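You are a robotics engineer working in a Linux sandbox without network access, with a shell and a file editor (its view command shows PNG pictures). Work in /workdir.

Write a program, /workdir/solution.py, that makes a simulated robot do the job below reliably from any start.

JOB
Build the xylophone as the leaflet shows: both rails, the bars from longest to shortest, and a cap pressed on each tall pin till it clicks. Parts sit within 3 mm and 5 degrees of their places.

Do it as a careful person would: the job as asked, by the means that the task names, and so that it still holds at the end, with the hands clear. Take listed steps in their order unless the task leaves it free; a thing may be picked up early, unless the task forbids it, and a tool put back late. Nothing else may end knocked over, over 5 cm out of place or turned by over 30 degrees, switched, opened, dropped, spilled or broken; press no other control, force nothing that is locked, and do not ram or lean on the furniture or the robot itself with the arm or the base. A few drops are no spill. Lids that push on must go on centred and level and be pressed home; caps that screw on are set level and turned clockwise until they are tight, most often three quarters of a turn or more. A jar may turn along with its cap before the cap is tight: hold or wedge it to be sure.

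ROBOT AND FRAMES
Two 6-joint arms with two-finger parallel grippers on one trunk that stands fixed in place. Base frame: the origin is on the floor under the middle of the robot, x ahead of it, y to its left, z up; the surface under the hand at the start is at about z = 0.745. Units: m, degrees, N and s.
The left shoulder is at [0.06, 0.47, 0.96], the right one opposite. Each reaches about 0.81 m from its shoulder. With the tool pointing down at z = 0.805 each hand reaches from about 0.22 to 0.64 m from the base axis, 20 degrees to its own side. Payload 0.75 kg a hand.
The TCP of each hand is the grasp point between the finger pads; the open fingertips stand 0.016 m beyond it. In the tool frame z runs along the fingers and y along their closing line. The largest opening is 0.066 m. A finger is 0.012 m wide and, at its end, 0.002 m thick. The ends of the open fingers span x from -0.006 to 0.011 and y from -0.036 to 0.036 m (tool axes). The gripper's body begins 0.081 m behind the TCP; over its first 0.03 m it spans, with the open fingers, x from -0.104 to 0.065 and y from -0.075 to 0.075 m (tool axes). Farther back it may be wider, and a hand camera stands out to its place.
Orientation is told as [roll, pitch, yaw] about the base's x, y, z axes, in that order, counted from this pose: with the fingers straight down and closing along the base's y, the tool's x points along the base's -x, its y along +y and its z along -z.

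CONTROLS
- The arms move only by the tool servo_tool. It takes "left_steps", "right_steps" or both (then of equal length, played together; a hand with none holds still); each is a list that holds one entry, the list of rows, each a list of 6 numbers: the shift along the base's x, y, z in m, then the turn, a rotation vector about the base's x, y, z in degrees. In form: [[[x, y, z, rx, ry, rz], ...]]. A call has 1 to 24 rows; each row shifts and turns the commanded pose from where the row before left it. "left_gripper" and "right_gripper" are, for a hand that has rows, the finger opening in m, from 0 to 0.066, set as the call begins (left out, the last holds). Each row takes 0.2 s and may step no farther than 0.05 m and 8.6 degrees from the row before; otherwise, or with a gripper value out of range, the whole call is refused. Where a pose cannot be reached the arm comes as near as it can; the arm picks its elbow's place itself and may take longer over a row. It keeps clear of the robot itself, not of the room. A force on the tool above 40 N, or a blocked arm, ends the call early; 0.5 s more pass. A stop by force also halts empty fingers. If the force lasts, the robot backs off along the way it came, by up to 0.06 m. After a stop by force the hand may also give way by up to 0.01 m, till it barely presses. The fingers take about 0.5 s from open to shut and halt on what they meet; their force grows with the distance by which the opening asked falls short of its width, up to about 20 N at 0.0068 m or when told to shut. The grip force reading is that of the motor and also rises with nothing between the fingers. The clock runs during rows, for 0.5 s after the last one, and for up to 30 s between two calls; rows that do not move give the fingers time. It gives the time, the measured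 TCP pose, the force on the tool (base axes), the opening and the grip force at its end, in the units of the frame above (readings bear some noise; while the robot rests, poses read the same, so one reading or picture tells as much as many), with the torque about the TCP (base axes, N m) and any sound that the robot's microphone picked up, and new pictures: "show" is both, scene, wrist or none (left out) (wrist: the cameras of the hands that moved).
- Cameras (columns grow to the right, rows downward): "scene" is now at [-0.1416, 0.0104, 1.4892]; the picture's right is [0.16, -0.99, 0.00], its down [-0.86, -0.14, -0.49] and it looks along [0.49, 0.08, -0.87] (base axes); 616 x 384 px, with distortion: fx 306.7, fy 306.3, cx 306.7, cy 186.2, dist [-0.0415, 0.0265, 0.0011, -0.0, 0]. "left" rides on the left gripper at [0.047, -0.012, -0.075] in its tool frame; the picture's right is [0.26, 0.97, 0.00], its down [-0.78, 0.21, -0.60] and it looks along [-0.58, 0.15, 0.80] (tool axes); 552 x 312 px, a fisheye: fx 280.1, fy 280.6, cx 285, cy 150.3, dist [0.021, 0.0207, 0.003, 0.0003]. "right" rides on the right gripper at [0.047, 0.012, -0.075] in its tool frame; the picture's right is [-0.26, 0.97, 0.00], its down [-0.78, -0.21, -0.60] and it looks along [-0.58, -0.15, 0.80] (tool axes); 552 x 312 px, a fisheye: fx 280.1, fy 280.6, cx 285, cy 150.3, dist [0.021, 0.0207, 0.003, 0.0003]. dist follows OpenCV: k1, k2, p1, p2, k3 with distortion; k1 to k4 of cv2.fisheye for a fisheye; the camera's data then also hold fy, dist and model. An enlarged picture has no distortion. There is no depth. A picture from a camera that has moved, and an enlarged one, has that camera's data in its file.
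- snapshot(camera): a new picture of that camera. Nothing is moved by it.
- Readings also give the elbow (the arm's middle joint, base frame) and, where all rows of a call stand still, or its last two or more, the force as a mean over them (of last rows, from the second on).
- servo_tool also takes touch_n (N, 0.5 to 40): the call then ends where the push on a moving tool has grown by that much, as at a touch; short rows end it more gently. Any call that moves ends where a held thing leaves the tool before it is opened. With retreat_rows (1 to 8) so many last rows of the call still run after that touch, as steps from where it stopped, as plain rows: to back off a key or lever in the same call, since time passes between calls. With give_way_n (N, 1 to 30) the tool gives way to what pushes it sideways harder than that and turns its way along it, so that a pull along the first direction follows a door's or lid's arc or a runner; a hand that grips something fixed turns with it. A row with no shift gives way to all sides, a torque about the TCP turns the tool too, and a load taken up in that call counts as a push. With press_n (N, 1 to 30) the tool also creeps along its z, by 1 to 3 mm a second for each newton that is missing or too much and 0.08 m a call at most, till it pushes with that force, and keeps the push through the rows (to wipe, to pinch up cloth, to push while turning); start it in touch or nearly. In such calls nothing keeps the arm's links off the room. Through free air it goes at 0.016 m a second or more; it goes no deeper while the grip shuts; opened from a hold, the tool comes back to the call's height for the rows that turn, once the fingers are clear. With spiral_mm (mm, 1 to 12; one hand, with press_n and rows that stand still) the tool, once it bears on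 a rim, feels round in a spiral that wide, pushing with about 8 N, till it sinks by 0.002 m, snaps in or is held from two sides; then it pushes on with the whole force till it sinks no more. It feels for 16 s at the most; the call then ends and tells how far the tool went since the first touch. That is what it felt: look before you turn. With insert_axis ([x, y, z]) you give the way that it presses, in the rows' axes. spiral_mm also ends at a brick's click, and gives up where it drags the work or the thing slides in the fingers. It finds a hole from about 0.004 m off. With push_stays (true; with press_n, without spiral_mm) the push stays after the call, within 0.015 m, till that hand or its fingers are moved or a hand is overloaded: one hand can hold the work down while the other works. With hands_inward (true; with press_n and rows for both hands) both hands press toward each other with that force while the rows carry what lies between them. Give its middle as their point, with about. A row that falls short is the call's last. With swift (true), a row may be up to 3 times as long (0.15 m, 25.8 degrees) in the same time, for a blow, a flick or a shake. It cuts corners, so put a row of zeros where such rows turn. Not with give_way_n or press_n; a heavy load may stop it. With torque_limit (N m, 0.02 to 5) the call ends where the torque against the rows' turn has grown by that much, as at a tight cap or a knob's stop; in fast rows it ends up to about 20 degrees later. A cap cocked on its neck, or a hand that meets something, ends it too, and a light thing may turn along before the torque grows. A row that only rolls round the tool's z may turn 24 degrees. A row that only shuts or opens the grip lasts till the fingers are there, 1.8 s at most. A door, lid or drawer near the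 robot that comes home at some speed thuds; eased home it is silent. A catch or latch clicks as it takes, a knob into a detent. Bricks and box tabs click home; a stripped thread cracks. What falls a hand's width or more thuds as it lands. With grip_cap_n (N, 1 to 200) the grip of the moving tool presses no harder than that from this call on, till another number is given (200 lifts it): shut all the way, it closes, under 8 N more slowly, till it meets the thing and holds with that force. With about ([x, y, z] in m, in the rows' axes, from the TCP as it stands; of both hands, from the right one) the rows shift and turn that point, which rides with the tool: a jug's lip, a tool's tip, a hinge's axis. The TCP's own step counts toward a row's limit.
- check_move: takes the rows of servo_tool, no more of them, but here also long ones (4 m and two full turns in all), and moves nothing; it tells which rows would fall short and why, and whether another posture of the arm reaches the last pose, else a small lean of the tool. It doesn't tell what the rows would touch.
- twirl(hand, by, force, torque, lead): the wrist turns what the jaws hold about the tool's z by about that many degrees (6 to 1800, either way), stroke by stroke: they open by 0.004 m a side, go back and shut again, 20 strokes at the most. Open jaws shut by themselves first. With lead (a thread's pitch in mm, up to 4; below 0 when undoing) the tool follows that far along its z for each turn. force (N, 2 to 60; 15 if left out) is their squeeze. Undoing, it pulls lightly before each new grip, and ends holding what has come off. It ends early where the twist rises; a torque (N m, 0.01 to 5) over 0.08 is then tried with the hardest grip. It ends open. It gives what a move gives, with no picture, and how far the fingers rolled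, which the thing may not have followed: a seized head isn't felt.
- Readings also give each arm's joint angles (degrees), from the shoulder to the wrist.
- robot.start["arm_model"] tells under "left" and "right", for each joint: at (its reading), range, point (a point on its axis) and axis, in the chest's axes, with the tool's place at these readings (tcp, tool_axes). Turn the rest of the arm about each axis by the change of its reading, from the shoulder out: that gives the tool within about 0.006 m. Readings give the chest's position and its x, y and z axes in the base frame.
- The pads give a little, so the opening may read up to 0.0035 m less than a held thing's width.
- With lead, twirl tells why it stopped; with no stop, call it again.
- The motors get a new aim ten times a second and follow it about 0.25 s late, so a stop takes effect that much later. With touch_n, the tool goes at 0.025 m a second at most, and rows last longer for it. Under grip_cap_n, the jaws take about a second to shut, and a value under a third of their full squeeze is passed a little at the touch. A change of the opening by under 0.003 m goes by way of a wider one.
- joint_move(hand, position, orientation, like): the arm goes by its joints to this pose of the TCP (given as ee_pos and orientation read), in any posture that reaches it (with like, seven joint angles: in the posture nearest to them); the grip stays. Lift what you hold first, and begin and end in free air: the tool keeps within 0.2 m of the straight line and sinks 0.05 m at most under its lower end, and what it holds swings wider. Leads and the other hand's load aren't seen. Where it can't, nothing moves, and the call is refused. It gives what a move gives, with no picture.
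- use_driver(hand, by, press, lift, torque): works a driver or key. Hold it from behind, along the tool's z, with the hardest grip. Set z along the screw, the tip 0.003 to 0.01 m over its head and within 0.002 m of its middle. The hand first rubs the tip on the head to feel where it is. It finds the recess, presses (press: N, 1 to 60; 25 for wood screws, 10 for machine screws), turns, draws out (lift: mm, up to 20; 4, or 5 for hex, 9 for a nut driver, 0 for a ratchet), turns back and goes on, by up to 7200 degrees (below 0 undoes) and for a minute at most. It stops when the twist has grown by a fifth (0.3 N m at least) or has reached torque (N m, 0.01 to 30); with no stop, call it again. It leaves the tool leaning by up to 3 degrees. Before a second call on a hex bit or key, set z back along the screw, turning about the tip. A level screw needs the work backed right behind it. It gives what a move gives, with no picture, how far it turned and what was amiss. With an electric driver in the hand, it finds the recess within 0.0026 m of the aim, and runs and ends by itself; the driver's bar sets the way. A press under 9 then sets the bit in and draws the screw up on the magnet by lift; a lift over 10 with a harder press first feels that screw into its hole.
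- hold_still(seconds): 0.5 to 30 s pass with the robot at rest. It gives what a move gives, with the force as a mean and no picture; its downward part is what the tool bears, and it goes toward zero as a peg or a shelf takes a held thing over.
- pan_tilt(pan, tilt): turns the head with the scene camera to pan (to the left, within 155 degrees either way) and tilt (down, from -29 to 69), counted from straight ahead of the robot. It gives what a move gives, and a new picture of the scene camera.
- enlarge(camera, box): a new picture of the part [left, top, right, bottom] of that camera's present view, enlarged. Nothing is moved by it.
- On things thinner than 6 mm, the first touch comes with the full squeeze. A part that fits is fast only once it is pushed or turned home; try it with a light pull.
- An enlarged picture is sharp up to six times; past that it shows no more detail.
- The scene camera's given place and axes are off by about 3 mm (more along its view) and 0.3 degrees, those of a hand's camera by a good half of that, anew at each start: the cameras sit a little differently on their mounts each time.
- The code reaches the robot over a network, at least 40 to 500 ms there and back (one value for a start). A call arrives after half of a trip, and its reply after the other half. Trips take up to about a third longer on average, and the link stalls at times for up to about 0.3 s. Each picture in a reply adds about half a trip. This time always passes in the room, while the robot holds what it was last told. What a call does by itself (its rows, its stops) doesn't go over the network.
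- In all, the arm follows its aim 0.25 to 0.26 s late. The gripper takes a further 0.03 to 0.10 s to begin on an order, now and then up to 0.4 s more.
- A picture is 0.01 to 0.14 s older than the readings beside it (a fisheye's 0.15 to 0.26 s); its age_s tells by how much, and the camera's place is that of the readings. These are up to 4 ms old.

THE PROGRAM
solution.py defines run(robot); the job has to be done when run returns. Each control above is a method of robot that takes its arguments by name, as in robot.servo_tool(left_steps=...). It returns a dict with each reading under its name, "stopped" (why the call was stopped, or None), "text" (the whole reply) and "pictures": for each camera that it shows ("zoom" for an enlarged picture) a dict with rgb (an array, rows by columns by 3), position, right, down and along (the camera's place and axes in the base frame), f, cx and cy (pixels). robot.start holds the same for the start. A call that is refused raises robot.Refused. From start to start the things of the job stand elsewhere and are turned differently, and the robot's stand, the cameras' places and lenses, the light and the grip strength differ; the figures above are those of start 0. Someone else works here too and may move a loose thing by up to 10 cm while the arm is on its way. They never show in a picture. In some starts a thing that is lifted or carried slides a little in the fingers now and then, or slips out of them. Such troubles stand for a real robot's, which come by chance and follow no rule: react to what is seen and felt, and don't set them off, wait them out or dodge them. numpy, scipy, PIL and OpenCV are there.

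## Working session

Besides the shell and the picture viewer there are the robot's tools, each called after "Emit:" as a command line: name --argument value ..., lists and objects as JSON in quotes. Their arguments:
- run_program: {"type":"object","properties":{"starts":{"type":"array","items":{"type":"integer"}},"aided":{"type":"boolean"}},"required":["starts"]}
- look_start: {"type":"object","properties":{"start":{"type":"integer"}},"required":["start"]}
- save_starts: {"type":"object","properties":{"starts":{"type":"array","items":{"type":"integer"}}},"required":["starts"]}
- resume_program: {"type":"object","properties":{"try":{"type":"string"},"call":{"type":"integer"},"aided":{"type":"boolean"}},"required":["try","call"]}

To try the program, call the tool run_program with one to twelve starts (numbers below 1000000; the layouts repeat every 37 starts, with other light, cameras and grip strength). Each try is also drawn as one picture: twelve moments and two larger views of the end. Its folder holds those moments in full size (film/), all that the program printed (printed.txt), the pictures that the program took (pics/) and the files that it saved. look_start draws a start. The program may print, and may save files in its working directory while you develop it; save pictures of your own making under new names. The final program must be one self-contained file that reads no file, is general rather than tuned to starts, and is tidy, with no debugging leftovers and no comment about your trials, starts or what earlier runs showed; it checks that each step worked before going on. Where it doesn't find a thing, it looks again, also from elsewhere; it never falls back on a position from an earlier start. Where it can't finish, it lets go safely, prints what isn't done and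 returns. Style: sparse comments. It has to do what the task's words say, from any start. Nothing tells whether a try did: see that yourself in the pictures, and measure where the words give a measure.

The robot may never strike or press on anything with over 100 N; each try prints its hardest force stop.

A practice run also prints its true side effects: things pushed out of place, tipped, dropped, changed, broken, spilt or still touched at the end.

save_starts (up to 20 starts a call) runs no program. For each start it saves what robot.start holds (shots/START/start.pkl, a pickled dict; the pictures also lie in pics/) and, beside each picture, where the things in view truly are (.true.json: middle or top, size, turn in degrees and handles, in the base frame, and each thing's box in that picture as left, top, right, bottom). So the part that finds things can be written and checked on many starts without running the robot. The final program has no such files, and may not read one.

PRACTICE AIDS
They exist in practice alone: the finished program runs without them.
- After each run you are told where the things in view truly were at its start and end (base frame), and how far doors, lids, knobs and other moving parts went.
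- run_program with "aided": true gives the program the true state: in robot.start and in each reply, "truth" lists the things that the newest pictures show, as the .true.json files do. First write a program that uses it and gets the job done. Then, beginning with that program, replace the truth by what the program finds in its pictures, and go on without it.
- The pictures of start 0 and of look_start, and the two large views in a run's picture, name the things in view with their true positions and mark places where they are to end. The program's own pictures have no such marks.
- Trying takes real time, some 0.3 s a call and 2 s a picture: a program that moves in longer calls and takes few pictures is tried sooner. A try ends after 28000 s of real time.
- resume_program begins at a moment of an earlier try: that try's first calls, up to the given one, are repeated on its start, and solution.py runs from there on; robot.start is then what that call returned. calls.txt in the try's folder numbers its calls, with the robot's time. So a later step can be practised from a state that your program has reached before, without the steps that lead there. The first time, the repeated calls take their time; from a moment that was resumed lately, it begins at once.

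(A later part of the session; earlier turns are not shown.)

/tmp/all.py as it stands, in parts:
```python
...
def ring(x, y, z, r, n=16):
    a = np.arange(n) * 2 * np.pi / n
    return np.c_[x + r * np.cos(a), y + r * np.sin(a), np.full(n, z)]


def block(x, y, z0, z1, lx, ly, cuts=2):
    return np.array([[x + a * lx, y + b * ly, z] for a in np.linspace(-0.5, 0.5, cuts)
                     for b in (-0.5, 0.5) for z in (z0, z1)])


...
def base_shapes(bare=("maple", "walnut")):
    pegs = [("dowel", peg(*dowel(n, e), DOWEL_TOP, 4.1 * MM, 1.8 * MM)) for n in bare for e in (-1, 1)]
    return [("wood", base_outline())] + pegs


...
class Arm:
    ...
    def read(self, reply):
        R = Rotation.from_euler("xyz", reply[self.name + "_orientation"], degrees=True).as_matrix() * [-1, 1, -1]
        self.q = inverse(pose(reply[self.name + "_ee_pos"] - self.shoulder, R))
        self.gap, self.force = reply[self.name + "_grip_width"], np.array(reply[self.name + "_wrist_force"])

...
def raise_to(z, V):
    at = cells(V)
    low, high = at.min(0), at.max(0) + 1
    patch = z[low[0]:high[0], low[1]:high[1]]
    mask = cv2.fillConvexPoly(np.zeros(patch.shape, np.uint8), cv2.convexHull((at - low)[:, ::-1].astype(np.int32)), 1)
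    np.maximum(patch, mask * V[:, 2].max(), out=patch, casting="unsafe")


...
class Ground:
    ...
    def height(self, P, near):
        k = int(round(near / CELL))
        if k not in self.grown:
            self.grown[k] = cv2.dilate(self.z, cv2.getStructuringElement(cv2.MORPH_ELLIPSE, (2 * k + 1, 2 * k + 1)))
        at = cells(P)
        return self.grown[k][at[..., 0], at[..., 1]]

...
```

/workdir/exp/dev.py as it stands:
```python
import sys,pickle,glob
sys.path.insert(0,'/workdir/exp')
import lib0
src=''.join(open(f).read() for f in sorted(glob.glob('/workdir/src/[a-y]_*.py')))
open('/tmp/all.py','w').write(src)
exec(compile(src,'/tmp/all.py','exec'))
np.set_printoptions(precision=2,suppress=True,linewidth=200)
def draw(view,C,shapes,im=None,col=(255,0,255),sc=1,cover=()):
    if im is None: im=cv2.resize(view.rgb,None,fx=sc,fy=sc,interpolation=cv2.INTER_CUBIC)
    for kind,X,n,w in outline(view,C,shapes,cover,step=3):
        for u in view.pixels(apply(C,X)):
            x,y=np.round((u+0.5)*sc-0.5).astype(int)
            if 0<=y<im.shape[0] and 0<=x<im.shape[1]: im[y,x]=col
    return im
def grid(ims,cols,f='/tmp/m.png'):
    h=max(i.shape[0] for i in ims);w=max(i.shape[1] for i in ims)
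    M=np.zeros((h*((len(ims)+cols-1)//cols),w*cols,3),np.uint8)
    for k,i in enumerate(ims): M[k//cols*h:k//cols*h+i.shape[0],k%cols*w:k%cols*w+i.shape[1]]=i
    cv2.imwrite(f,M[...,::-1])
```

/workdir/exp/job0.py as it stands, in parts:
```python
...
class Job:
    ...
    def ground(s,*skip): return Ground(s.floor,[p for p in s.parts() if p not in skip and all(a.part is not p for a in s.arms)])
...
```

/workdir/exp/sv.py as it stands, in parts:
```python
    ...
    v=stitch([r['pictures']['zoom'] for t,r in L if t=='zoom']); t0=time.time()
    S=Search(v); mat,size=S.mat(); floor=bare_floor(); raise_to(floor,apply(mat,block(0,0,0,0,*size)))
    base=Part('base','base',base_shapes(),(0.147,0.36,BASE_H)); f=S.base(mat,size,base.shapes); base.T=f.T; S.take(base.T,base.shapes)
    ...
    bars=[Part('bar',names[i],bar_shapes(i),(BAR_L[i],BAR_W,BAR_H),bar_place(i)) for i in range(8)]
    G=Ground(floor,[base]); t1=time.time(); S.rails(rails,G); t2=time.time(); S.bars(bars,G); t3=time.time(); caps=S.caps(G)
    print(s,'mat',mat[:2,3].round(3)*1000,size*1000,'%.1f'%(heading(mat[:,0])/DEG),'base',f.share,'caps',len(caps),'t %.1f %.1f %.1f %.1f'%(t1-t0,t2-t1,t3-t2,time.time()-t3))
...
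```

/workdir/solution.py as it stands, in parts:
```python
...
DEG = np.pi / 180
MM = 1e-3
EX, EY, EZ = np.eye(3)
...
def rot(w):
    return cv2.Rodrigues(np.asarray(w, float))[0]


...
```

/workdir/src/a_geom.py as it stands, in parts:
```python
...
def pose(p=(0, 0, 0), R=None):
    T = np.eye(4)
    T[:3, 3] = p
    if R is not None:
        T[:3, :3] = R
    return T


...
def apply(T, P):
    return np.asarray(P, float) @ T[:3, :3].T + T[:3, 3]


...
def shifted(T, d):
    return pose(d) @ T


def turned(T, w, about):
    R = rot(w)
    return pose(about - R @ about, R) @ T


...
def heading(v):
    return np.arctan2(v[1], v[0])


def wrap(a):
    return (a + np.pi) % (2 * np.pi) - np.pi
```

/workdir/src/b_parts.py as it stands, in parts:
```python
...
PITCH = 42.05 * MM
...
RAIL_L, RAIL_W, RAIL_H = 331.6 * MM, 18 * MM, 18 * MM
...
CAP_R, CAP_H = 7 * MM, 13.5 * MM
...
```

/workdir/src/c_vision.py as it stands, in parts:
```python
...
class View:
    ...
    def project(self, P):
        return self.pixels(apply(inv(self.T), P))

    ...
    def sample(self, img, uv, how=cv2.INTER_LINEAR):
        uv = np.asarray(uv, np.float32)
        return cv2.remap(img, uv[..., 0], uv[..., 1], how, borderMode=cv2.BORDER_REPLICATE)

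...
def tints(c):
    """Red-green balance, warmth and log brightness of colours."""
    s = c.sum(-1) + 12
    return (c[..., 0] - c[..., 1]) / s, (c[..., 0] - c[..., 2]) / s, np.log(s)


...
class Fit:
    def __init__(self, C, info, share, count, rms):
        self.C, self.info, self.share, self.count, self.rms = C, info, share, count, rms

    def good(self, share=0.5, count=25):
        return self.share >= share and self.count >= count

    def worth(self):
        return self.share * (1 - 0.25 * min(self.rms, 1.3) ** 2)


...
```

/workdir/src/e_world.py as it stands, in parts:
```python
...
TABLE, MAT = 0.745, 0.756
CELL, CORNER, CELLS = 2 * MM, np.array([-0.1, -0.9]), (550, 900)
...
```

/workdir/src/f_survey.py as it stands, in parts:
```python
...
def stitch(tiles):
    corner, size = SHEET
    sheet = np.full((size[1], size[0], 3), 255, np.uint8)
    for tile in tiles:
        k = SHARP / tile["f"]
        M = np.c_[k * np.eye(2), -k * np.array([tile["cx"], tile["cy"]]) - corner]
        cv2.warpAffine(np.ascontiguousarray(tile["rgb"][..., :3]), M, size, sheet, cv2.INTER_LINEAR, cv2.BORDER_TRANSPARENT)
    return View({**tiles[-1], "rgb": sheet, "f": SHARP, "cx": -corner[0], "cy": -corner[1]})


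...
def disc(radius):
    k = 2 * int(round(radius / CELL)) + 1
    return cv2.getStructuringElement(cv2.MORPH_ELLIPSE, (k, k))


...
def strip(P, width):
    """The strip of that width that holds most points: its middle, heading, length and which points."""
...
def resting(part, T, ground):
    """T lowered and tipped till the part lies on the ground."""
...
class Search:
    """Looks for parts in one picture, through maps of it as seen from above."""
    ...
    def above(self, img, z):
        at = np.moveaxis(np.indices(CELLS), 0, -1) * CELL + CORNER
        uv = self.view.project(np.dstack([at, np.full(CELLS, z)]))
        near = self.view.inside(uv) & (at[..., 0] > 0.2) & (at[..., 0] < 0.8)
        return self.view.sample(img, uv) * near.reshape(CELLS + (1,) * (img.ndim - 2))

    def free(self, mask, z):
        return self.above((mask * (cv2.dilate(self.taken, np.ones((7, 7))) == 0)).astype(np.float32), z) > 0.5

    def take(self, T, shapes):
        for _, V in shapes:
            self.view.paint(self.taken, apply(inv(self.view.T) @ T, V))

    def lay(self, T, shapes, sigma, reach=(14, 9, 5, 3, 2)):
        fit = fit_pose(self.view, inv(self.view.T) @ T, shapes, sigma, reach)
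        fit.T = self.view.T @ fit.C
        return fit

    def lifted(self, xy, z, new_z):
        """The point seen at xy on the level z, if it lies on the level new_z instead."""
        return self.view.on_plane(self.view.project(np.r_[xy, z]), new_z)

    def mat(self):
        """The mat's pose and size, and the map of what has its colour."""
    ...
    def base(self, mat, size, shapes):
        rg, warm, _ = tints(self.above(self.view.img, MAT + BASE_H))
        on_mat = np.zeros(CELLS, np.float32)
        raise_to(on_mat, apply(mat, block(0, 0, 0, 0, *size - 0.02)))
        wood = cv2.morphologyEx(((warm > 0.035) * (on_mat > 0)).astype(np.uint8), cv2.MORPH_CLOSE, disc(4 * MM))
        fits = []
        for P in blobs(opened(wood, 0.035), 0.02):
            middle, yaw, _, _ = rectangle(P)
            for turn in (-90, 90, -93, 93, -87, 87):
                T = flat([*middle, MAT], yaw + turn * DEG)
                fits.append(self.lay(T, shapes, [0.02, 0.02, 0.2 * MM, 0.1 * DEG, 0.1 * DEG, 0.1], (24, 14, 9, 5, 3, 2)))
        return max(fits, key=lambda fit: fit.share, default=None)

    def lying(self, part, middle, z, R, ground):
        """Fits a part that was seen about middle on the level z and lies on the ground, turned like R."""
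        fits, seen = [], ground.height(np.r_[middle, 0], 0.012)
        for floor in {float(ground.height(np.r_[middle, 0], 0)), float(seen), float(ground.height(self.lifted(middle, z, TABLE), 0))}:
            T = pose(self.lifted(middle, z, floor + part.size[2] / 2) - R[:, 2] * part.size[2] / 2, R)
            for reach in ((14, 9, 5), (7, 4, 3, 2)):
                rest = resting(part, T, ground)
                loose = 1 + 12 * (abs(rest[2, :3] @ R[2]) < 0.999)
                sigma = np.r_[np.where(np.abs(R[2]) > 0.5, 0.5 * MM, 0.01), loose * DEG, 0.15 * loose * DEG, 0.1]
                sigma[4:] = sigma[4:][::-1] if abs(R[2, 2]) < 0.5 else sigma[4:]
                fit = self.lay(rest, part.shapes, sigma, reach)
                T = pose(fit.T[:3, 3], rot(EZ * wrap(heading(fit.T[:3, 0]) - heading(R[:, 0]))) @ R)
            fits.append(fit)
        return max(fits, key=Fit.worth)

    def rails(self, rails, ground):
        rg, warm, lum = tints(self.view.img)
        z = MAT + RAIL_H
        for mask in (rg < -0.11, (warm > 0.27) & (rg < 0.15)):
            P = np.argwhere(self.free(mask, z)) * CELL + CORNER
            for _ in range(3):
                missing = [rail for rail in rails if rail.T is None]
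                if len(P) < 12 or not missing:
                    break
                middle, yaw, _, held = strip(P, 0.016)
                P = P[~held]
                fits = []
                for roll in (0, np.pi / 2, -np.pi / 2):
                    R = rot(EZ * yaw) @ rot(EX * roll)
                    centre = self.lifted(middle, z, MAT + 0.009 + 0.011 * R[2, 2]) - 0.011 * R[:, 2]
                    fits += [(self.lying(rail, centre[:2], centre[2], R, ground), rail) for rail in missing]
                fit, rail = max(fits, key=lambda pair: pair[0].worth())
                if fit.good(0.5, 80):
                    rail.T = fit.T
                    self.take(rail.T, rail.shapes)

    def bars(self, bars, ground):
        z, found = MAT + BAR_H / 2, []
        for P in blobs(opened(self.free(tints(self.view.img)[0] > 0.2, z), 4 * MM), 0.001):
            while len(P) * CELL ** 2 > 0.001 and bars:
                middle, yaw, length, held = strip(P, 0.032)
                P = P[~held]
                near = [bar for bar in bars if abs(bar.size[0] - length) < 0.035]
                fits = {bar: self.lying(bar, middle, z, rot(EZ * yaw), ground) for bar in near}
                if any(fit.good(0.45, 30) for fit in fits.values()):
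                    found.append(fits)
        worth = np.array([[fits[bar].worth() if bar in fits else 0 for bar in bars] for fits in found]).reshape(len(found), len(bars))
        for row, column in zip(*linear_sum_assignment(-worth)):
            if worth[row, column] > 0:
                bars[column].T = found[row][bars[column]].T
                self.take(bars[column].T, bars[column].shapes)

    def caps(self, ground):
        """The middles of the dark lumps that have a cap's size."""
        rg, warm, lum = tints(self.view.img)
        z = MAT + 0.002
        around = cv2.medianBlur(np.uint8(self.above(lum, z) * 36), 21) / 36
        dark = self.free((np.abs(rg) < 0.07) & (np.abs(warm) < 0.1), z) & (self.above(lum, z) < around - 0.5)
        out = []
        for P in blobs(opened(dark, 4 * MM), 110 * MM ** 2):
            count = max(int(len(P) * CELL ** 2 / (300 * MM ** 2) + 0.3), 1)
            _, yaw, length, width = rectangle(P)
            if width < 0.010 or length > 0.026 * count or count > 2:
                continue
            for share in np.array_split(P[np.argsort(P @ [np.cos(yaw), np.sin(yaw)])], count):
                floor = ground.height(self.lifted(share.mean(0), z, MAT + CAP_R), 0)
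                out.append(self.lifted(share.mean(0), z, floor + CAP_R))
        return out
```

View /tmp/m.png

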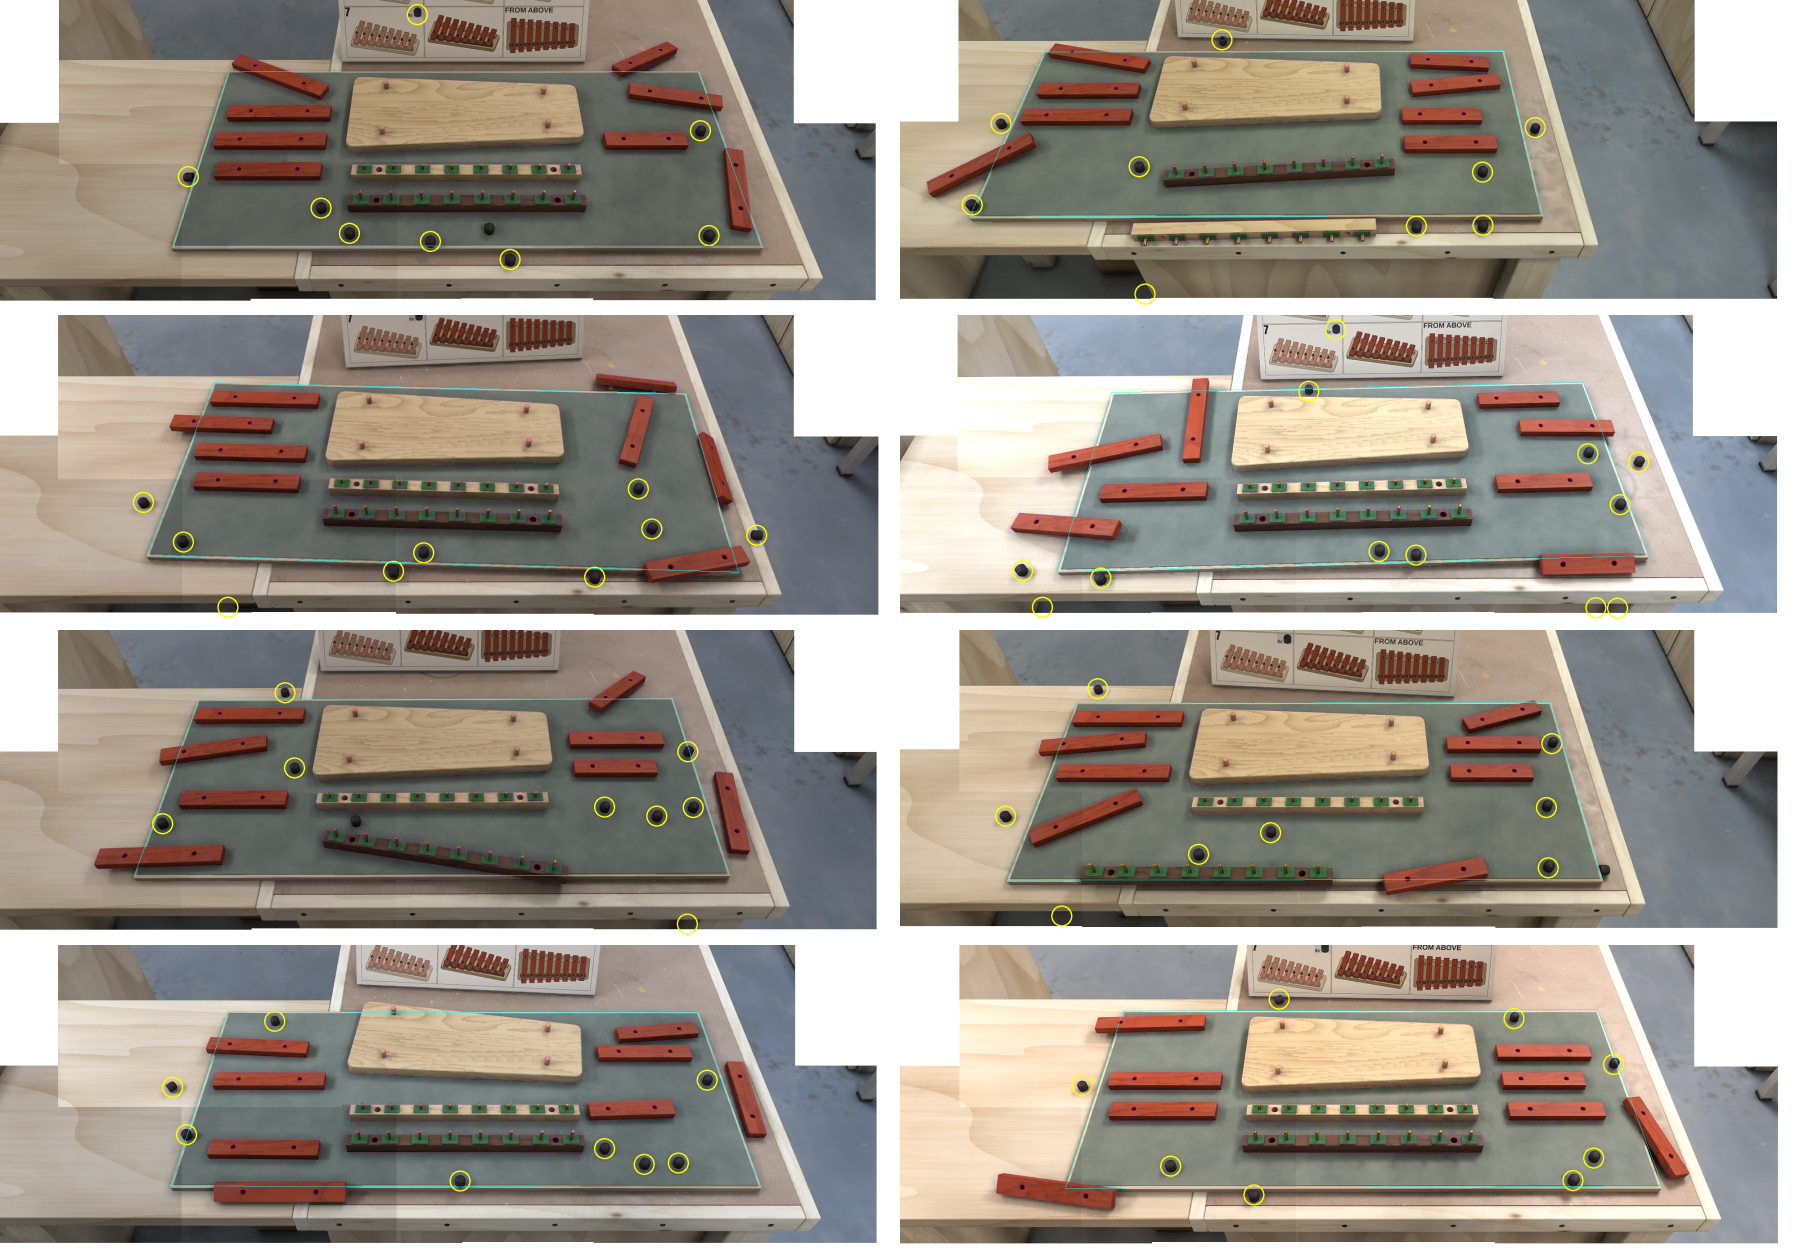

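```bash
cd /workdir && python3 - <<'E'
p='/workdir/src/f_survey.py'; s=open(p).read()
a=s.index('    def caps(self'); 
s=s[:a]+'''    def caps(self, ground, allowed):
        """The middles of the dark lumps that have a cap's size, the plainest first."""
        z = MAT + 0.002
        rg, warm, lum = tints(cv2.blur(self.above(self.view.img, z), (2, 2)))
        core = cv2.dilate(lum, disc(4 * MM))
        steps = np.round(ring(0, 0, 0, 0.016)[:, :2] / CELL).astype(int)
        around = np.sort([np.roll(lum, step, (0, 1)) for step in steps], axis=0)[5]
        plain = (np.abs(cv2.blur(rg, (4, 4))) < 0.06) & (cv2.erode(lum, disc(0.02)) > np.log(13))
        score = (around - core) * plain * allowed * self.free(np.ones(self.taken.shape), z)
        out = []
        while score.max() > 0.3 and len(out) < 14:
            peak = np.unravel_index(score.argmax(), CELLS)
            near = np.linalg.norm(np.moveaxis(np.indices(CELLS), 0, -1) - peak, axis=2) * CELL
            lump = (near < 0.012) & (lum < (core[peak] + around[peak]) / 2)
            middle = np.argwhere(lump).mean(0) * CELL + CORNER
            floor = ground.height(self.lifted(middle, z, MAT + CAP_R), 0)
            out.append(self.lifted(middle, z, floor + CAP_R))
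            print('%.2f'%score.max(),end=' ')
            score[near < 0.013] = 0
        return out
'''
s=s.replace("[0.02, 0.02, 0.2 * MM, 0.1 * DEG, 0.1 * DEG, 0.1]","[0.02, 0.02, 0.02, 0.1 * DEG, 0.1 * DEG, 0.1]")
open(p,'w').write(s)
p='/workdir/exp/sv.py'; s=open(p).read()
s=s.replace("S=Search(v); mat,size=S.mat();","S=Search(v); f=S.base(*S.mat(),base_shapes()); v.T=shifted(v.T,v.T[:3,2]*(MAT-f.T[2,3])/v.T[2,2]); mat,size=S.mat();")
s=s.replace("caps=S.caps(G)","al=np.zeros(CELLS,np.float32); raise_to(al,apply(mat,block(0,0,0,0,size[0]+.11,size[1]+.36))); caps=S.caps(G,al>0)")
open(p,'w').write(s)
E
python3 exp/sv.py 0 1 6 7 9 10 11 17
```

```text
1.15 1.09 0.99 0.91 0.87 0.81 0.76 0.64 0.41 0.33 0.33 0.31 0.31 0 mat [470. -24.] [335. 795.] 0.0 base 0.9550561797752809 caps 13 t 1.1 1.3 3.0 0.5
    bas 1,-3 t0/0 s0.96 | map 0,-3 t0/0 s0.97 | wal 1,-3 t1/0 s0.96 | lon 1,-3 t0/0 s1.00 | sec 0,-3 t0/0 s1.00 | thi 0,-3 t0/0 s1.00 | fou 0,-3 t0/0 s0.99 | fif 1,-3 t0/0 s0.99 | six 1,-3 t0/0 s1.00 | sev 1,-3 t9/9 s0.99 | sho 1,-3 t0/0 s1.00
1.52 1.41 1.06 1.00 0.98 0.94 0.92 0.91 0.54 0.47 0.36 0.33 0.31 1 mat [518. 131.] [337.86 797.66] 0.2 base 0.9942528735632183 caps 13 t 1.0 1.3 3.1 0.5
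    bas -1,1 t0/0 s0.99 | map 3,-0 t90/90 s0.70 | wal -1,1 t0/0 s0.99 | lon -2,2 t0/0 s1.00 | sec -2,2 t0/0 s1.00 | thi -2,2 t0/0 s1.00 | fou -3,2 t7/8 s1.00 | fif -0,1 t0/0 s0.99 | six -0,1 t0/0 s1.00 | sev 0,1 t0/0 s0.99 | sho -0,1 t0/0 s1.00
1.51 0.99 0.99 0.98 0.95 0.82 0.76 0.75 0.41 0.39 0.34 0.32 0.32 0.32 6 mat [465.   9.] [336.72 797.18] -1.8 base 0.9662921348314607 caps 14 t 1.0 1.3 3.5 0.4
    bas -4,2 t0/0 s0.96 | map -4,2 t1/0 s0.96 | wal -3,1 t0/0 s0.99 | lon -4,2 t0/0 s1.00 | sec -4,2 t0/0 s1.00 | thi -4,2 t0/0 s1.00 | fou -4,3 t0/0 s1.00 | fif -4,2 t0/0 s0.97 | six -3,2 t0/0 s0.99 | sev -9,5 t30/28 s0.71 | sho -1,0 t38/36 s1.00
1.40 1.37 1.12 1.07 1.05 0.96 0.92 0.81 0.74 0.69 0.58 0.57 0.48 0.48 7 mat [465.  -4.] [338.46 798.39] 1.6 base 0.9438202247191011 caps 14 t 1.1 1.2 3.2 0.5
    bas -1,-6 t0/0 s0.91 | map -1,-5 t0/0 s0.97 | wal -1,-5 t0/0 s0.99 | lon -3,-5 t0/0 s1.00 | sec -3,-7 t0/0 s0.96 | thi -2,-6 t9/7 s1.00 | fou -2,-6 t0/0 s0.93 | fif 1,-7 t0/0 s1.00 | six 1,-5 t0/0 s1.00 | sev 2,-5 t0/0 s1.00 | sho 2,-6 t24/35 s0.89
1.41 1.25 1.16 1.15 1.12 1.07 1.01 0.70 0.35 9 mat [473.  24.] [337.39 796.48] 0.3 base 0.9385474860335196 caps 9 t 1.0 1.2 3.3 0.4
    bas 4,-5 t0/0 s0.94 | map 3,-5 t0/0 s0.95 | wal 4,-5 t1/0 s0.95 | lon 2,-5 t0/0 s1.00 | sec 2,-5 t0/0 s0.92 | thi 2,-5 t0/0 s0.97 | fou 2,-5 t0/0 s0.96 | fif 5,-5 t0/0 s1.00 | six 6,-6 t0/0 s0.99 | sev 7,-6 t9/10 s0.99 | sho 5,-5 t0/0 s1.00
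1.51 1.34 1.21 1.06 1.05 0.89 0.82 0.77 0.75 0.52 0.40 0.38 0.32 0.31 10 mat [462.  62.] [336.63 795.67] 0.2 base 0.9888268156424581 caps 14 t 1.0 2.3 2.8 0.5
    bas 4,-1 t0/0 s0.99 | map 4,-0 t0/0 s0.97 | walnut MISSING | lon 5,-1 t0/0 s1.00 | sec 4,-1 t0/0 s1.00 | thi 4,-1 t0/0 s1.00 | fou 4,-0 t0/0 s0.99 | fif 5,-0 t0/0 s1.00 | six 4,-1 t0/0 s0.96 | sev 5,-1 t0/0 s0.98 | sho 5,-0 t0/0 s1.00
1.29 1.15 1.11 0.93 0.91 0.87 0.82 0.65 0.36 11 mat [476. -22.] [335. 795.] 0.0 base 0.8181818181818182 caps 9 t 1.0 1.3 3.3 0.4
    bas 7,-1 t0/0 s0.82 | map 6,-1 t0/0 s0.97 | wal 6,-1 t1/0 s0.98 | lon 7,-0 t23/38 s0.84 | sec 7,-1 t0/0 s0.99 | thi 7,-1 t0/0 s1.00 | fou 6,-1 t0/0 s0.99 | fif 7,-1 t0/0 s1.00 | six 7,-1 t0/0 s1.00 | sev 7,-1 t0/0 s1.00 | sho 6,-1 t0/0 s0.99
1.39 1.25 1.14 1.05 0.85 0.76 0.75 0.74 0.31 0.30 17 mat [480. -18.] [339. 799.] 0.0 base 0.9776536312849162 caps 10 t 1.1 1.3 4.0 0.4
    bas 9,3 t0/0 s0.98 | map 8,3 t0/0 s0.97 | wal 8,3 t0/0 s0.98 | lon 9,3 t0/0 s1.00 | sec 8,3 t0/0 s1.00 | thi 9,4 t14/41 s0.69 | fou 8,2 t0/0 s1.00 | fif 9,3 t0/0 s1.00 | six 8,4 t0/0 s1.00 | sev 8,3 t14/15 s0.91 | sho 9,3 t0/0 s1.00
```

```bash
cd /workdir && python3 - <<'E'
p='/workdir/src/f_survey.py'; s=open(p).read()
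a=s.index('    def lying(self'); b=s.index('    def rails(self')
s=s[:a]+'''    def lying(self, part, middle, z, R, ground):
        """Fits a part that was seen about middle on the level z, turned like R, in each way that it may rest there."""
        half = min(part.size[2], RAIL_H) / 2
        at = lambda floor: pose(self.lifted(middle, z, floor + half) - R[:, 2] * half, R)
        under = apply(at(MAT), part.body)
        floors = np.unique(ground.height(np.vstack([under + d for d in ring(0, 0, 0, 0.008, 4)]), 0).round(3))
        starts = [(at(floor), 0) for floor in floors[:4]]
        if len(floors) > 1:
            across = np.cross(EZ, R[:, 0]) * 0.005
            rests = [shifted(resting(part, shifted(at((floors[0] + floors[-1]) / 2), k * across), ground), -k * across) for k in (-2, -1, 0, 1, 2)]
            starts += [(T, 1) for T in rests if T[2, :3] @ R[2] < 0.999]
        fits = []
        for T, tipped in starts:
            upright = np.abs(R[2, 1:]) > 0.5
            sigma = np.r_[0.01, np.where(upright, (0.5 + 2 * tipped) * MM, 0.01), (1 + 14 * tipped) * DEG, np.where(upright, 0.1, 0.3 * DEG)]
            fit = self.lay(T, part.shapes, sigma, (14, 9, 5))
            if tipped:
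                level = pose(fit.T[:3, 3], rot(EZ * wrap(heading(fit.T[:3, 0]) - heading(R[:, 0]))) @ R)
                pitch = np.arcsin(resting(part, level, ground)[2, 0]) - np.arcsin(fit.T[2, 0])
                fit.T = turned(fit.T, pitch * np.cross(R[:, 0], EZ), fit.T[:3, 3])
            fits.append(self.lay(fit.T, part.shapes, sigma, (7, 4, 3, 2)))
        return max(fits, key=Fit.worth)

'''+s[b:]
s=s.replace("            print('%.2f'%score.max(),end=' ')\n","").replace("score.max() > 0.3 and","score.max() > 0.45 and")
open(p,'w').write(s)
E
python3 exp/sv.py 0 1 6 7 9 10 11 17
```

```text
0 mat [470. -24.] [335. 795.] 0.0 base 0.9550561797752809 caps 8 t 1.0 1.1 5.5 0.5
    bas 1,-3 t0/0 s0.96 | map 0,-3 t1/0 s0.97 | wal 1,-3 t1/0 s0.97 | lon 1,-3 t0/0 s1.00 | sec 0,-3 t0/0 s1.00 | thi 0,-3 t0/0 s1.00 | fou 0,-3 t0/0 s1.00 | fif 1,-3 t0/0 s0.99 | six 1,-3 t0/0 s1.00 | sev 3,-4 t8/9 s0.99 | sho 1,-3 t0/0 s1.00
1 mat [518. 131.] [337.86 797.66] 0.2 base 0.9942528735632183 caps 10 t 1.1 1.3 5.4 0.5
    bas -1,1 t0/0 s0.99 | map 3,-0 t89/90 s0.71 | wal -2,1 t1/0 s0.99 | lon -2,2 t0/0 s1.00 | sec -2,2 t0/0 s1.00 | thi -2,2 t0/0 s1.00 | fou -2,2 t7/8 s1.00 | fif -0,1 t0/0 s0.99 | six -0,1 t0/0 s1.00 | sev 0,1 t0/0 s0.99 | sho -0,1 t0/0 s1.00
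6 mat [465.   9.] [336.72 797.18] -1.8 base 0.9662921348314607 caps 8 t 1.1 1.4 7.2 0.4
    bas -4,2 t0/0 s0.96 | map -4,2 t1/0 s0.97 | wal -3,1 t1/0 s0.98 | lon -4,2 t0/0 s1.00 | sec -4,2 t0/0 s1.00 | thi -4,2 t0/0 s1.00 | fou -4,3 t0/0 s1.00 | fif -3,2 t0/0 s0.98 | six -3,1 t0/0 s0.99 | sev -3,2 t30/28 s0.74 | sho -1,1 t38/36 s0.94
7 mat [465.  -4.] [338.46 798.39] 1.6 base 0.9438202247191011 caps 14 t 1.1 1.4 7.2 0.4
    bas -1,-6 t0/0 s0.91 | map -1,-5 t1/0 s0.97 | wal -1,-5 t1/0 s0.97 | lon 7,-2 t0/0 s1.00 | sec 6,-1 t0/0 s0.99 | thi -2,-5 t8/7 s0.85 | fou -2,-6 t0/0 s0.95 | fif 1,-7 t0/0 s1.00 | six 1,-5 t0/0 s1.00 | sev 2,-5 t0/0 s1.00 | sho -1,-4 t34/35 s0.99
9 mat [473.  24.] [337.39 796.48] 0.3 base 0.9385474860335196 caps 8 t 1.0 2.1 5.8 0.4
    bas 4,-5 t0/0 s0.94 | map 4,-5 t0/0 s0.95 | wal 4,-5 t1/0 s0.94 | lon 3,-5 t0/0 s1.00 | sec 9,-0 t0/0 s1.00 | thi 12,0 t0/0 s0.99 | fou 3,-5 t0/0 s0.99 | fif 5,-5 t0/0 s1.00 | six 2,-4 t0/0 s0.99 | sev 8,-6 t9/10 s0.99 | sho 5,-5 t0/0 s1.00
10 mat [462.  62.] [336.63 795.67] 0.2 base 0.9888268156424581 caps 10 t 1.1 3.4 4.2 0.4
    bas 4,-1 t0/0 s0.99 | map -112,128 t1/0 s0.92 | wal 121,-129 t1/0 s0.65 | lon 5,-1 t0/0 s1.00 | sec 4,-1 t0/0 s1.00 | thi 4,-1 t0/0 s1.00 | fou 4,-0 t0/0 s0.99 | fif 5,-0 t0/0 s1.00 | six 6,-1 t1/0 s0.99 | sev 5,-1 t0/0 s1.00 | sho 5,-0 t0/0 s1.00
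11 mat [476. -22.] [335. 795.] 0.0 base 0.8181818181818182 caps 8 t 1.0 1.2 5.3 0.4
    bas 7,-1 t0/0 s0.82 | map 6,-1 t1/0 s0.97 | wal 6,-1 t1/0 s0.98 | lon 5,-1 t36/38 s0.96 | sec 7,-1 t0/0 s0.99 | thi 7,-1 t0/0 s1.00 | fou 7,-1 t0/0 s0.99 | fif 7,-1 t0/0 s1.00 | six 3,2 t0/0 s1.00 | sev 7,-1 t0/0 s1.00 | sho 6,-1 t0/0 s0.99
17 mat [480. -18.] [339. 799.] 0.0 base 0.9776536312849162 caps 8 t 1.0 1.2 6.3 0.3
    bas 9,3 t0/0 s0.98 | map 8,3 t1/0 s0.97 | wal 8,3 t1/0 s0.97 | lon 9,3 t0/0 s1.00 | sec 8,3 t0/0 s1.00 | thi 9,3 t13/41 s0.70 | fou 8,3 t0/0 s1.00 | fif 9,3 t0/0 s1.00 | six 8,4 t0/0 s1.00 | sev 9,2 t14/15 s0.92 | sho 9,3 t0/0 s1.00
```

View /tmp/m.png

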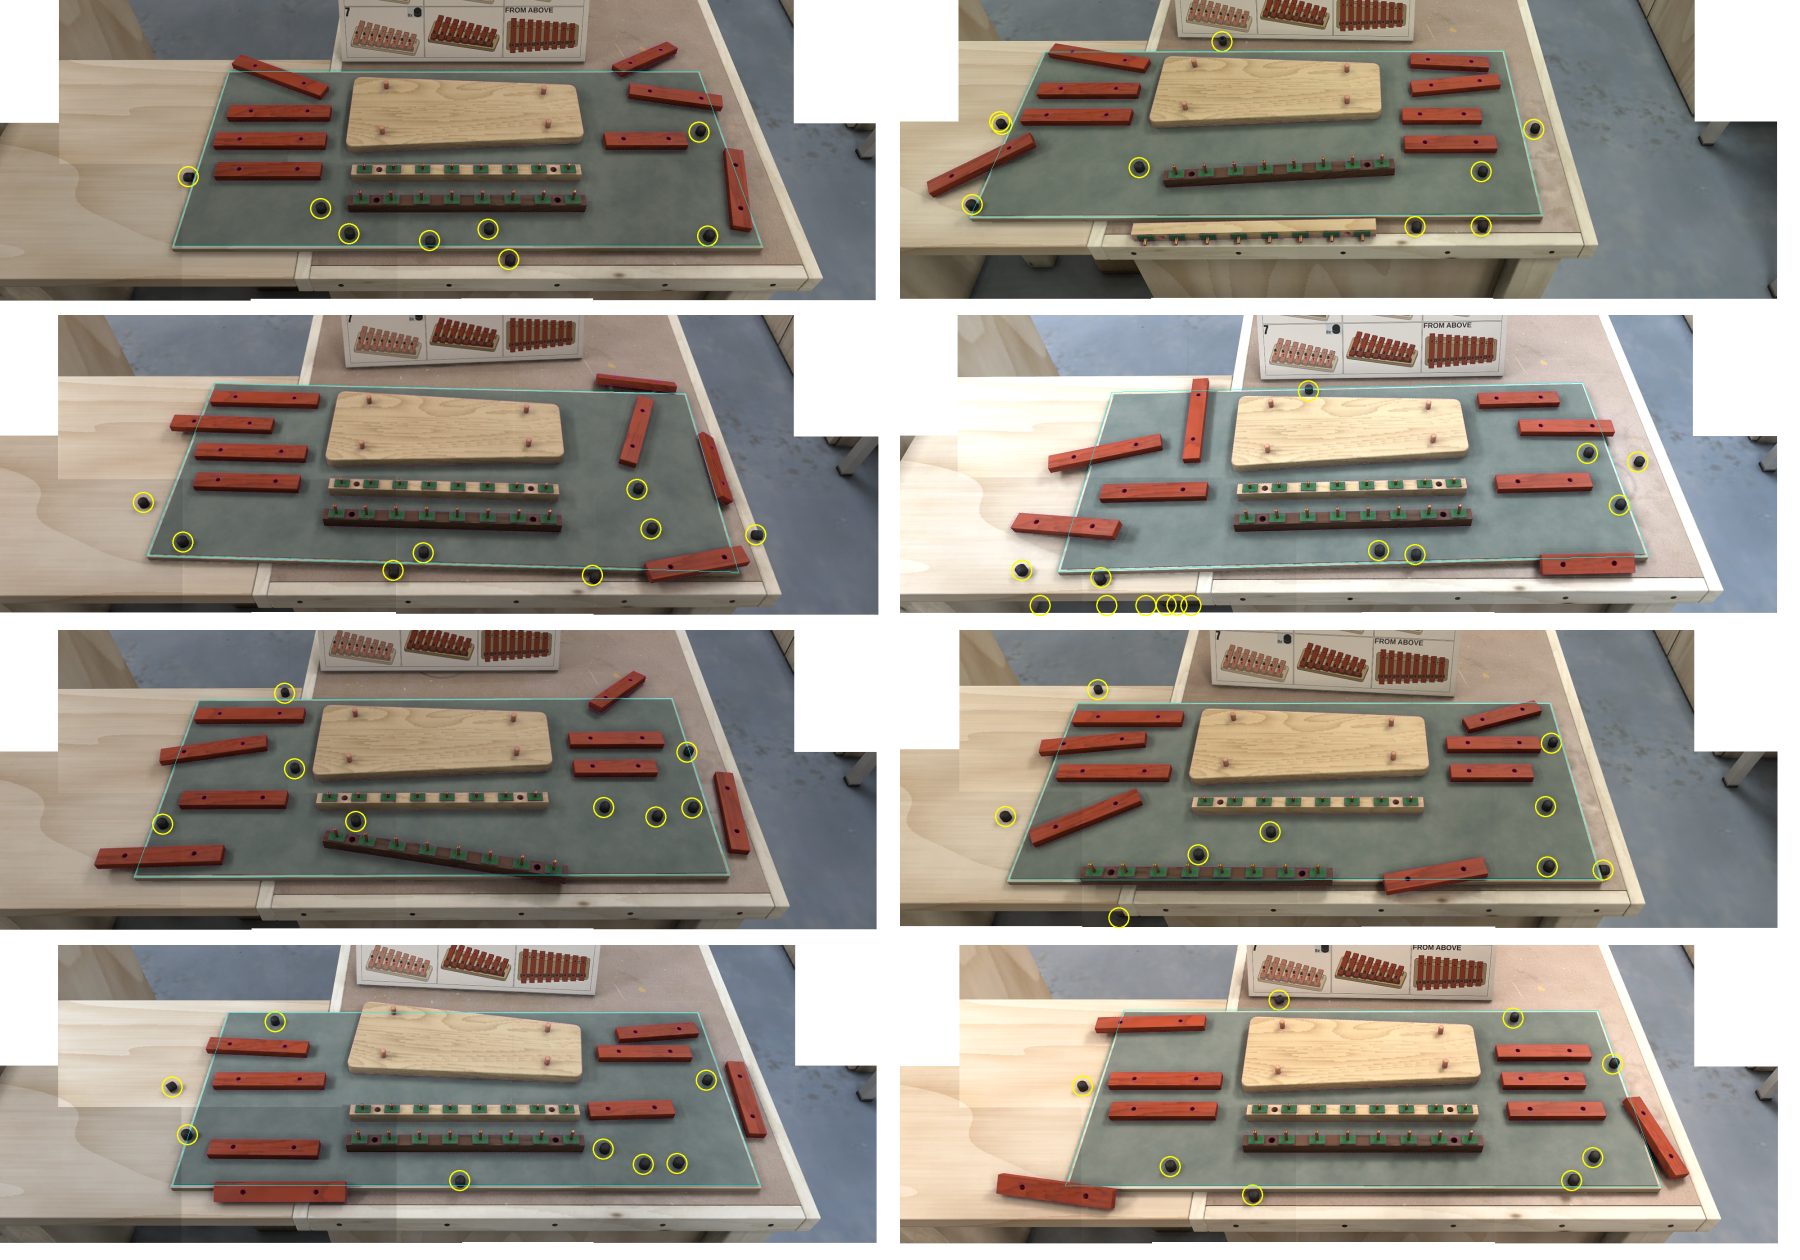

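```bash
cd /workdir && python3 - <<'E'
p='/workdir/src/f_survey.py'; s=open(p).read()
s=s.replace("np.full((size[1], size[0], 3), 255, np.uint8)","np.zeros((size[1], size[0], 3), np.uint8)")
s=s.replace("score[near < 0.013] = 0","score[near < 0.018] = 0")
a=s.index('        fits = []\n        for T, tipped'); b=s.index('    def bars(self')
s=s[:a]+'''        fits = []
        for T, tipped in starts:
            upright = np.abs(R[2, 1:]) > 0.5
            sigma = np.r_[0.01, np.where(upright, (0.5 + 2 * tipped) * MM, 0.01), (1 + 14 * tipped) * DEG, np.where(upright, 0.1, 0.3 * DEG)]
            for reach in ((14, 9, 5), (7, 4, 3, 2)):
                fit = self.lay(T, part.shapes, sigma, reach)
                level = pose(fit.T[:3, 3], rot(EZ * wrap(heading(fit.T[:3, 0]) - heading(R[:, 0]))) @ R)
                rest = resting(part, level, ground)
                T = turned(fit.T, tipped * (rest[2, 0] - fit.T[2, 0]) * np.cross(R[:, 0], EZ), fit.T[:3, 3])
            fit.doubt = abs(rest[2, 3] - fit.T[2, 3]) / 0.05 + abs(rest[2, 0] - fit.T[2, 0]) / 3
            fits.append(fit)
        return max(fits, key=Fit.worth)

    def rails(self, rails, ground):
        rg, warm, lum = tints(self.view.img)
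        z = MAT + RAIL_H
        mat = np.median(self.above(lum, MAT)[np.abs(ground.z - MAT) < MM])
        for mask in (rg < -0.11, (warm > 0.27) & (rg < 0.15)):
            P = np.argwhere(self.free(mask, z)) * CELL + CORNER
            for _ in range(3):
                if len(P) < 12 or all(rail.T is not None for rail in rails):
                    break
                middle, yaw, _, held = strip(P, 0.016)
                P = P[~held]
                fits = []
                for roll in (0, np.pi / 2, -np.pi / 2):
                    R = rot(EZ * yaw) @ rot(EX * roll)
                    centre = self.lifted(middle, z, MAT + 0.009 + 0.011 * R[2, 2]) - 0.011 * R[:, 2]
                    wood = self.view.sample(lum, self.view.project(centre + np.outer(np.arange(-2, 3) * PITCH, R[:, 0]))[None])
                    rail = rails[int(np.median(wood) < mat)]
                    if rail.T is None:
                        fits.append((self.lying(rail, centre[:2], centre[2], R, ground), rail))
                fit, rail = max(fits, key=lambda pair: pair[0].worth(), default=(None, None))
                if fit and fit.good(0.5, 80):
                    rail.T = fit.T
                    self.take(rail.T, rail.shapes)

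'''+s[b:]
open(p,'w').write(s)
p='/workdir/src/c_vision.py'; s=open(p).read()
s=s.replace("min(self.rms, 1.3) ** 2)","min(self.rms, 1.3) ** 2) - self.doubt").replace("C, info, share, count, rms\n","C, info, share, count, rms\n        self.T, self.doubt = None, 0.0\n")
open(p,'w').write(s)
E
python3 exp/sv.py 0 1 6 7 9 10 11 17
```

```text
0 mat [470. -24.] [335. 795.] 0.0 base 0.9550561797752809 caps 8 t 1.1 0.9 6.4 0.4
    bas 1,-3 t0/0 s0.96 | map 0,-3 t1/0 s0.97 | wal 1,-3 t1/0 s0.97 | lon 1,-3 t0/0 s1.00 | sec 0,-3 t0/0 s1.00 | thi 0,-3 t0/0 s1.00 | fou 0,-3 t0/0 s1.00 | fif 1,-3 t0/0 s0.99 | six 1,-3 t0/0 s1.00 | sev 3,-4 t8/9 s0.99 | sho 1,-3 t0/0 s1.00
1 mat [518. 131.] [337.86 797.66] 0.2 base 0.9942528735632183 caps 8 t 1.0 1.1 5.8 0.4
    bas -1,1 t0/0 s0.99 | map 3,-0 t89/90 s0.71 | wal -2,1 t1/0 s0.99 | lon -2,2 t0/0 s1.00 | sec -2,2 t0/0 s1.00 | thi -2,2 t0/0 s1.00 | fou -2,2 t7/8 s1.00 | fif -0,1 t0/0 s0.99 | six -0,1 t0/0 s1.00 | sev 0,1 t0/0 s0.99 | sho -0,1 t0/0 s1.00
6 mat [465.   9.] [336.72 797.18] -1.8 base 0.9662921348314607 caps 8 t 1.1 0.7 7.9 0.4
    bas -4,2 t0/0 s0.96 | map -4,2 t1/0 s0.97 | wal -3,1 t1/0 s0.98 | lon -4,2 t0/0 s1.00 | sec -4,2 t0/0 s1.00 | thi -4,2 t0/0 s1.00 | fou -4,3 t0/0 s1.00 | fif -3,2 t0/0 s0.98 | six -3,1 t0/0 s0.99 | sev -3,2 t30/28 s0.74 | sho -1,1 t38/36 s0.94
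7 mat [465.  -4.] [338.46 798.39] 1.6 base 0.9438202247191011 caps 8 t 1.0 1.0 10.4 0.5
    bas -1,-6 t0/0 s0.91 | map -1,-5 t1/0 s0.97 | wal -1,-5 t1/0 s0.97 | lon -3,-5 t0/0 s0.99 | sec -3,-7 t0/0 s0.96 | thi -2,-5 t8/7 s0.85 | fou -2,-6 t0/0 s0.95 | fif 1,-7 t0/0 s1.00 | six 1,-5 t0/0 s1.00 | sev 2,-5 t0/0 s1.00 | sho -1,-4 t34/35 s0.99
9 mat [473.  24.] [337.39 796.48] 0.3 base 0.9385474860335196 caps 8 t 1.1 1.5 8.4 0.4
    bas 4,-5 t0/0 s0.94 | map 4,-5 t0/0 s0.95 | wal 4,-5 t1/0 s0.94 | lon 3,-5 t0/0 s1.00 | sec 2,-6 t0/0 s0.96 | thi 2,-5 t0/0 s0.97 | fou 3,-5 t0/0 s0.99 | fif 5,-5 t0/0 s1.00 | six 6,-6 t0/0 s0.99 | sev 7,-6 t9/10 s0.99 | sho 5,-5 t0/0 s1.00
10 mat [462.  62.] [336.63 795.67] 0.2 base 0.9888268156424581 caps 8 t 1.3 2.8 6.1 0.4
    bas 4,-1 t0/0 s0.99 | map 4,-0 t0/0 s0.97 | wal 5,-1 t0/0 s0.91 | lon 5,-1 t0/0 s1.00 | sec 4,-1 t0/0 s1.00 | thi 4,-1 t0/0 s1.00 | fou 4,-0 t0/0 s0.99 | fif 5,-0 t0/0 s1.00 | six 4,-1 t0/0 s0.96 | sev 5,-1 t0/0 s1.00 | sho 5,-0 t0/0 s1.00
11 mat [476. -22.] [335. 795.] 0.0 base 0.8181818181818182 caps 8 t 1.2 1.1 8.0 0.4
    bas 7,-1 t0/0 s0.82 | map 6,-1 t1/0 s0.97 | wal 6,-1 t1/0 s0.98 | lon 5,-1 t36/38 s0.96 | sec 7,-1 t0/0 s0.99 | thi 7,-1 t0/0 s1.00 | fou 7,-1 t0/0 s0.99 | fif 7,-1 t0/0 s1.00 | six 7,-1 t0/0 s1.00 | sev 7,-1 t0/0 s1.00 | sho 6,-1 t0/0 s0.99
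17 mat [480. -18.] [339. 799.] 0.0 base 0.9776536312849162 caps 8 t 1.3 1.0 8.5 0.4
    bas 9,3 t0/0 s0.98 | map 8,3 t1/0 s0.97 | wal 8,3 t1/0 s0.97 | lon 9,3 t0/0 s1.00 | sec 8,3 t0/0 s1.00 | thi 9,3 t13/41 s0.70 | fou 8,3 t0/0 s1.00 | fif 9,3 t0/0 s1.00 | six 8,4 t0/0 s1.00 | sev 9,3 t14/15 s0.92 | sho 9,3 t0/0 s1.00
```

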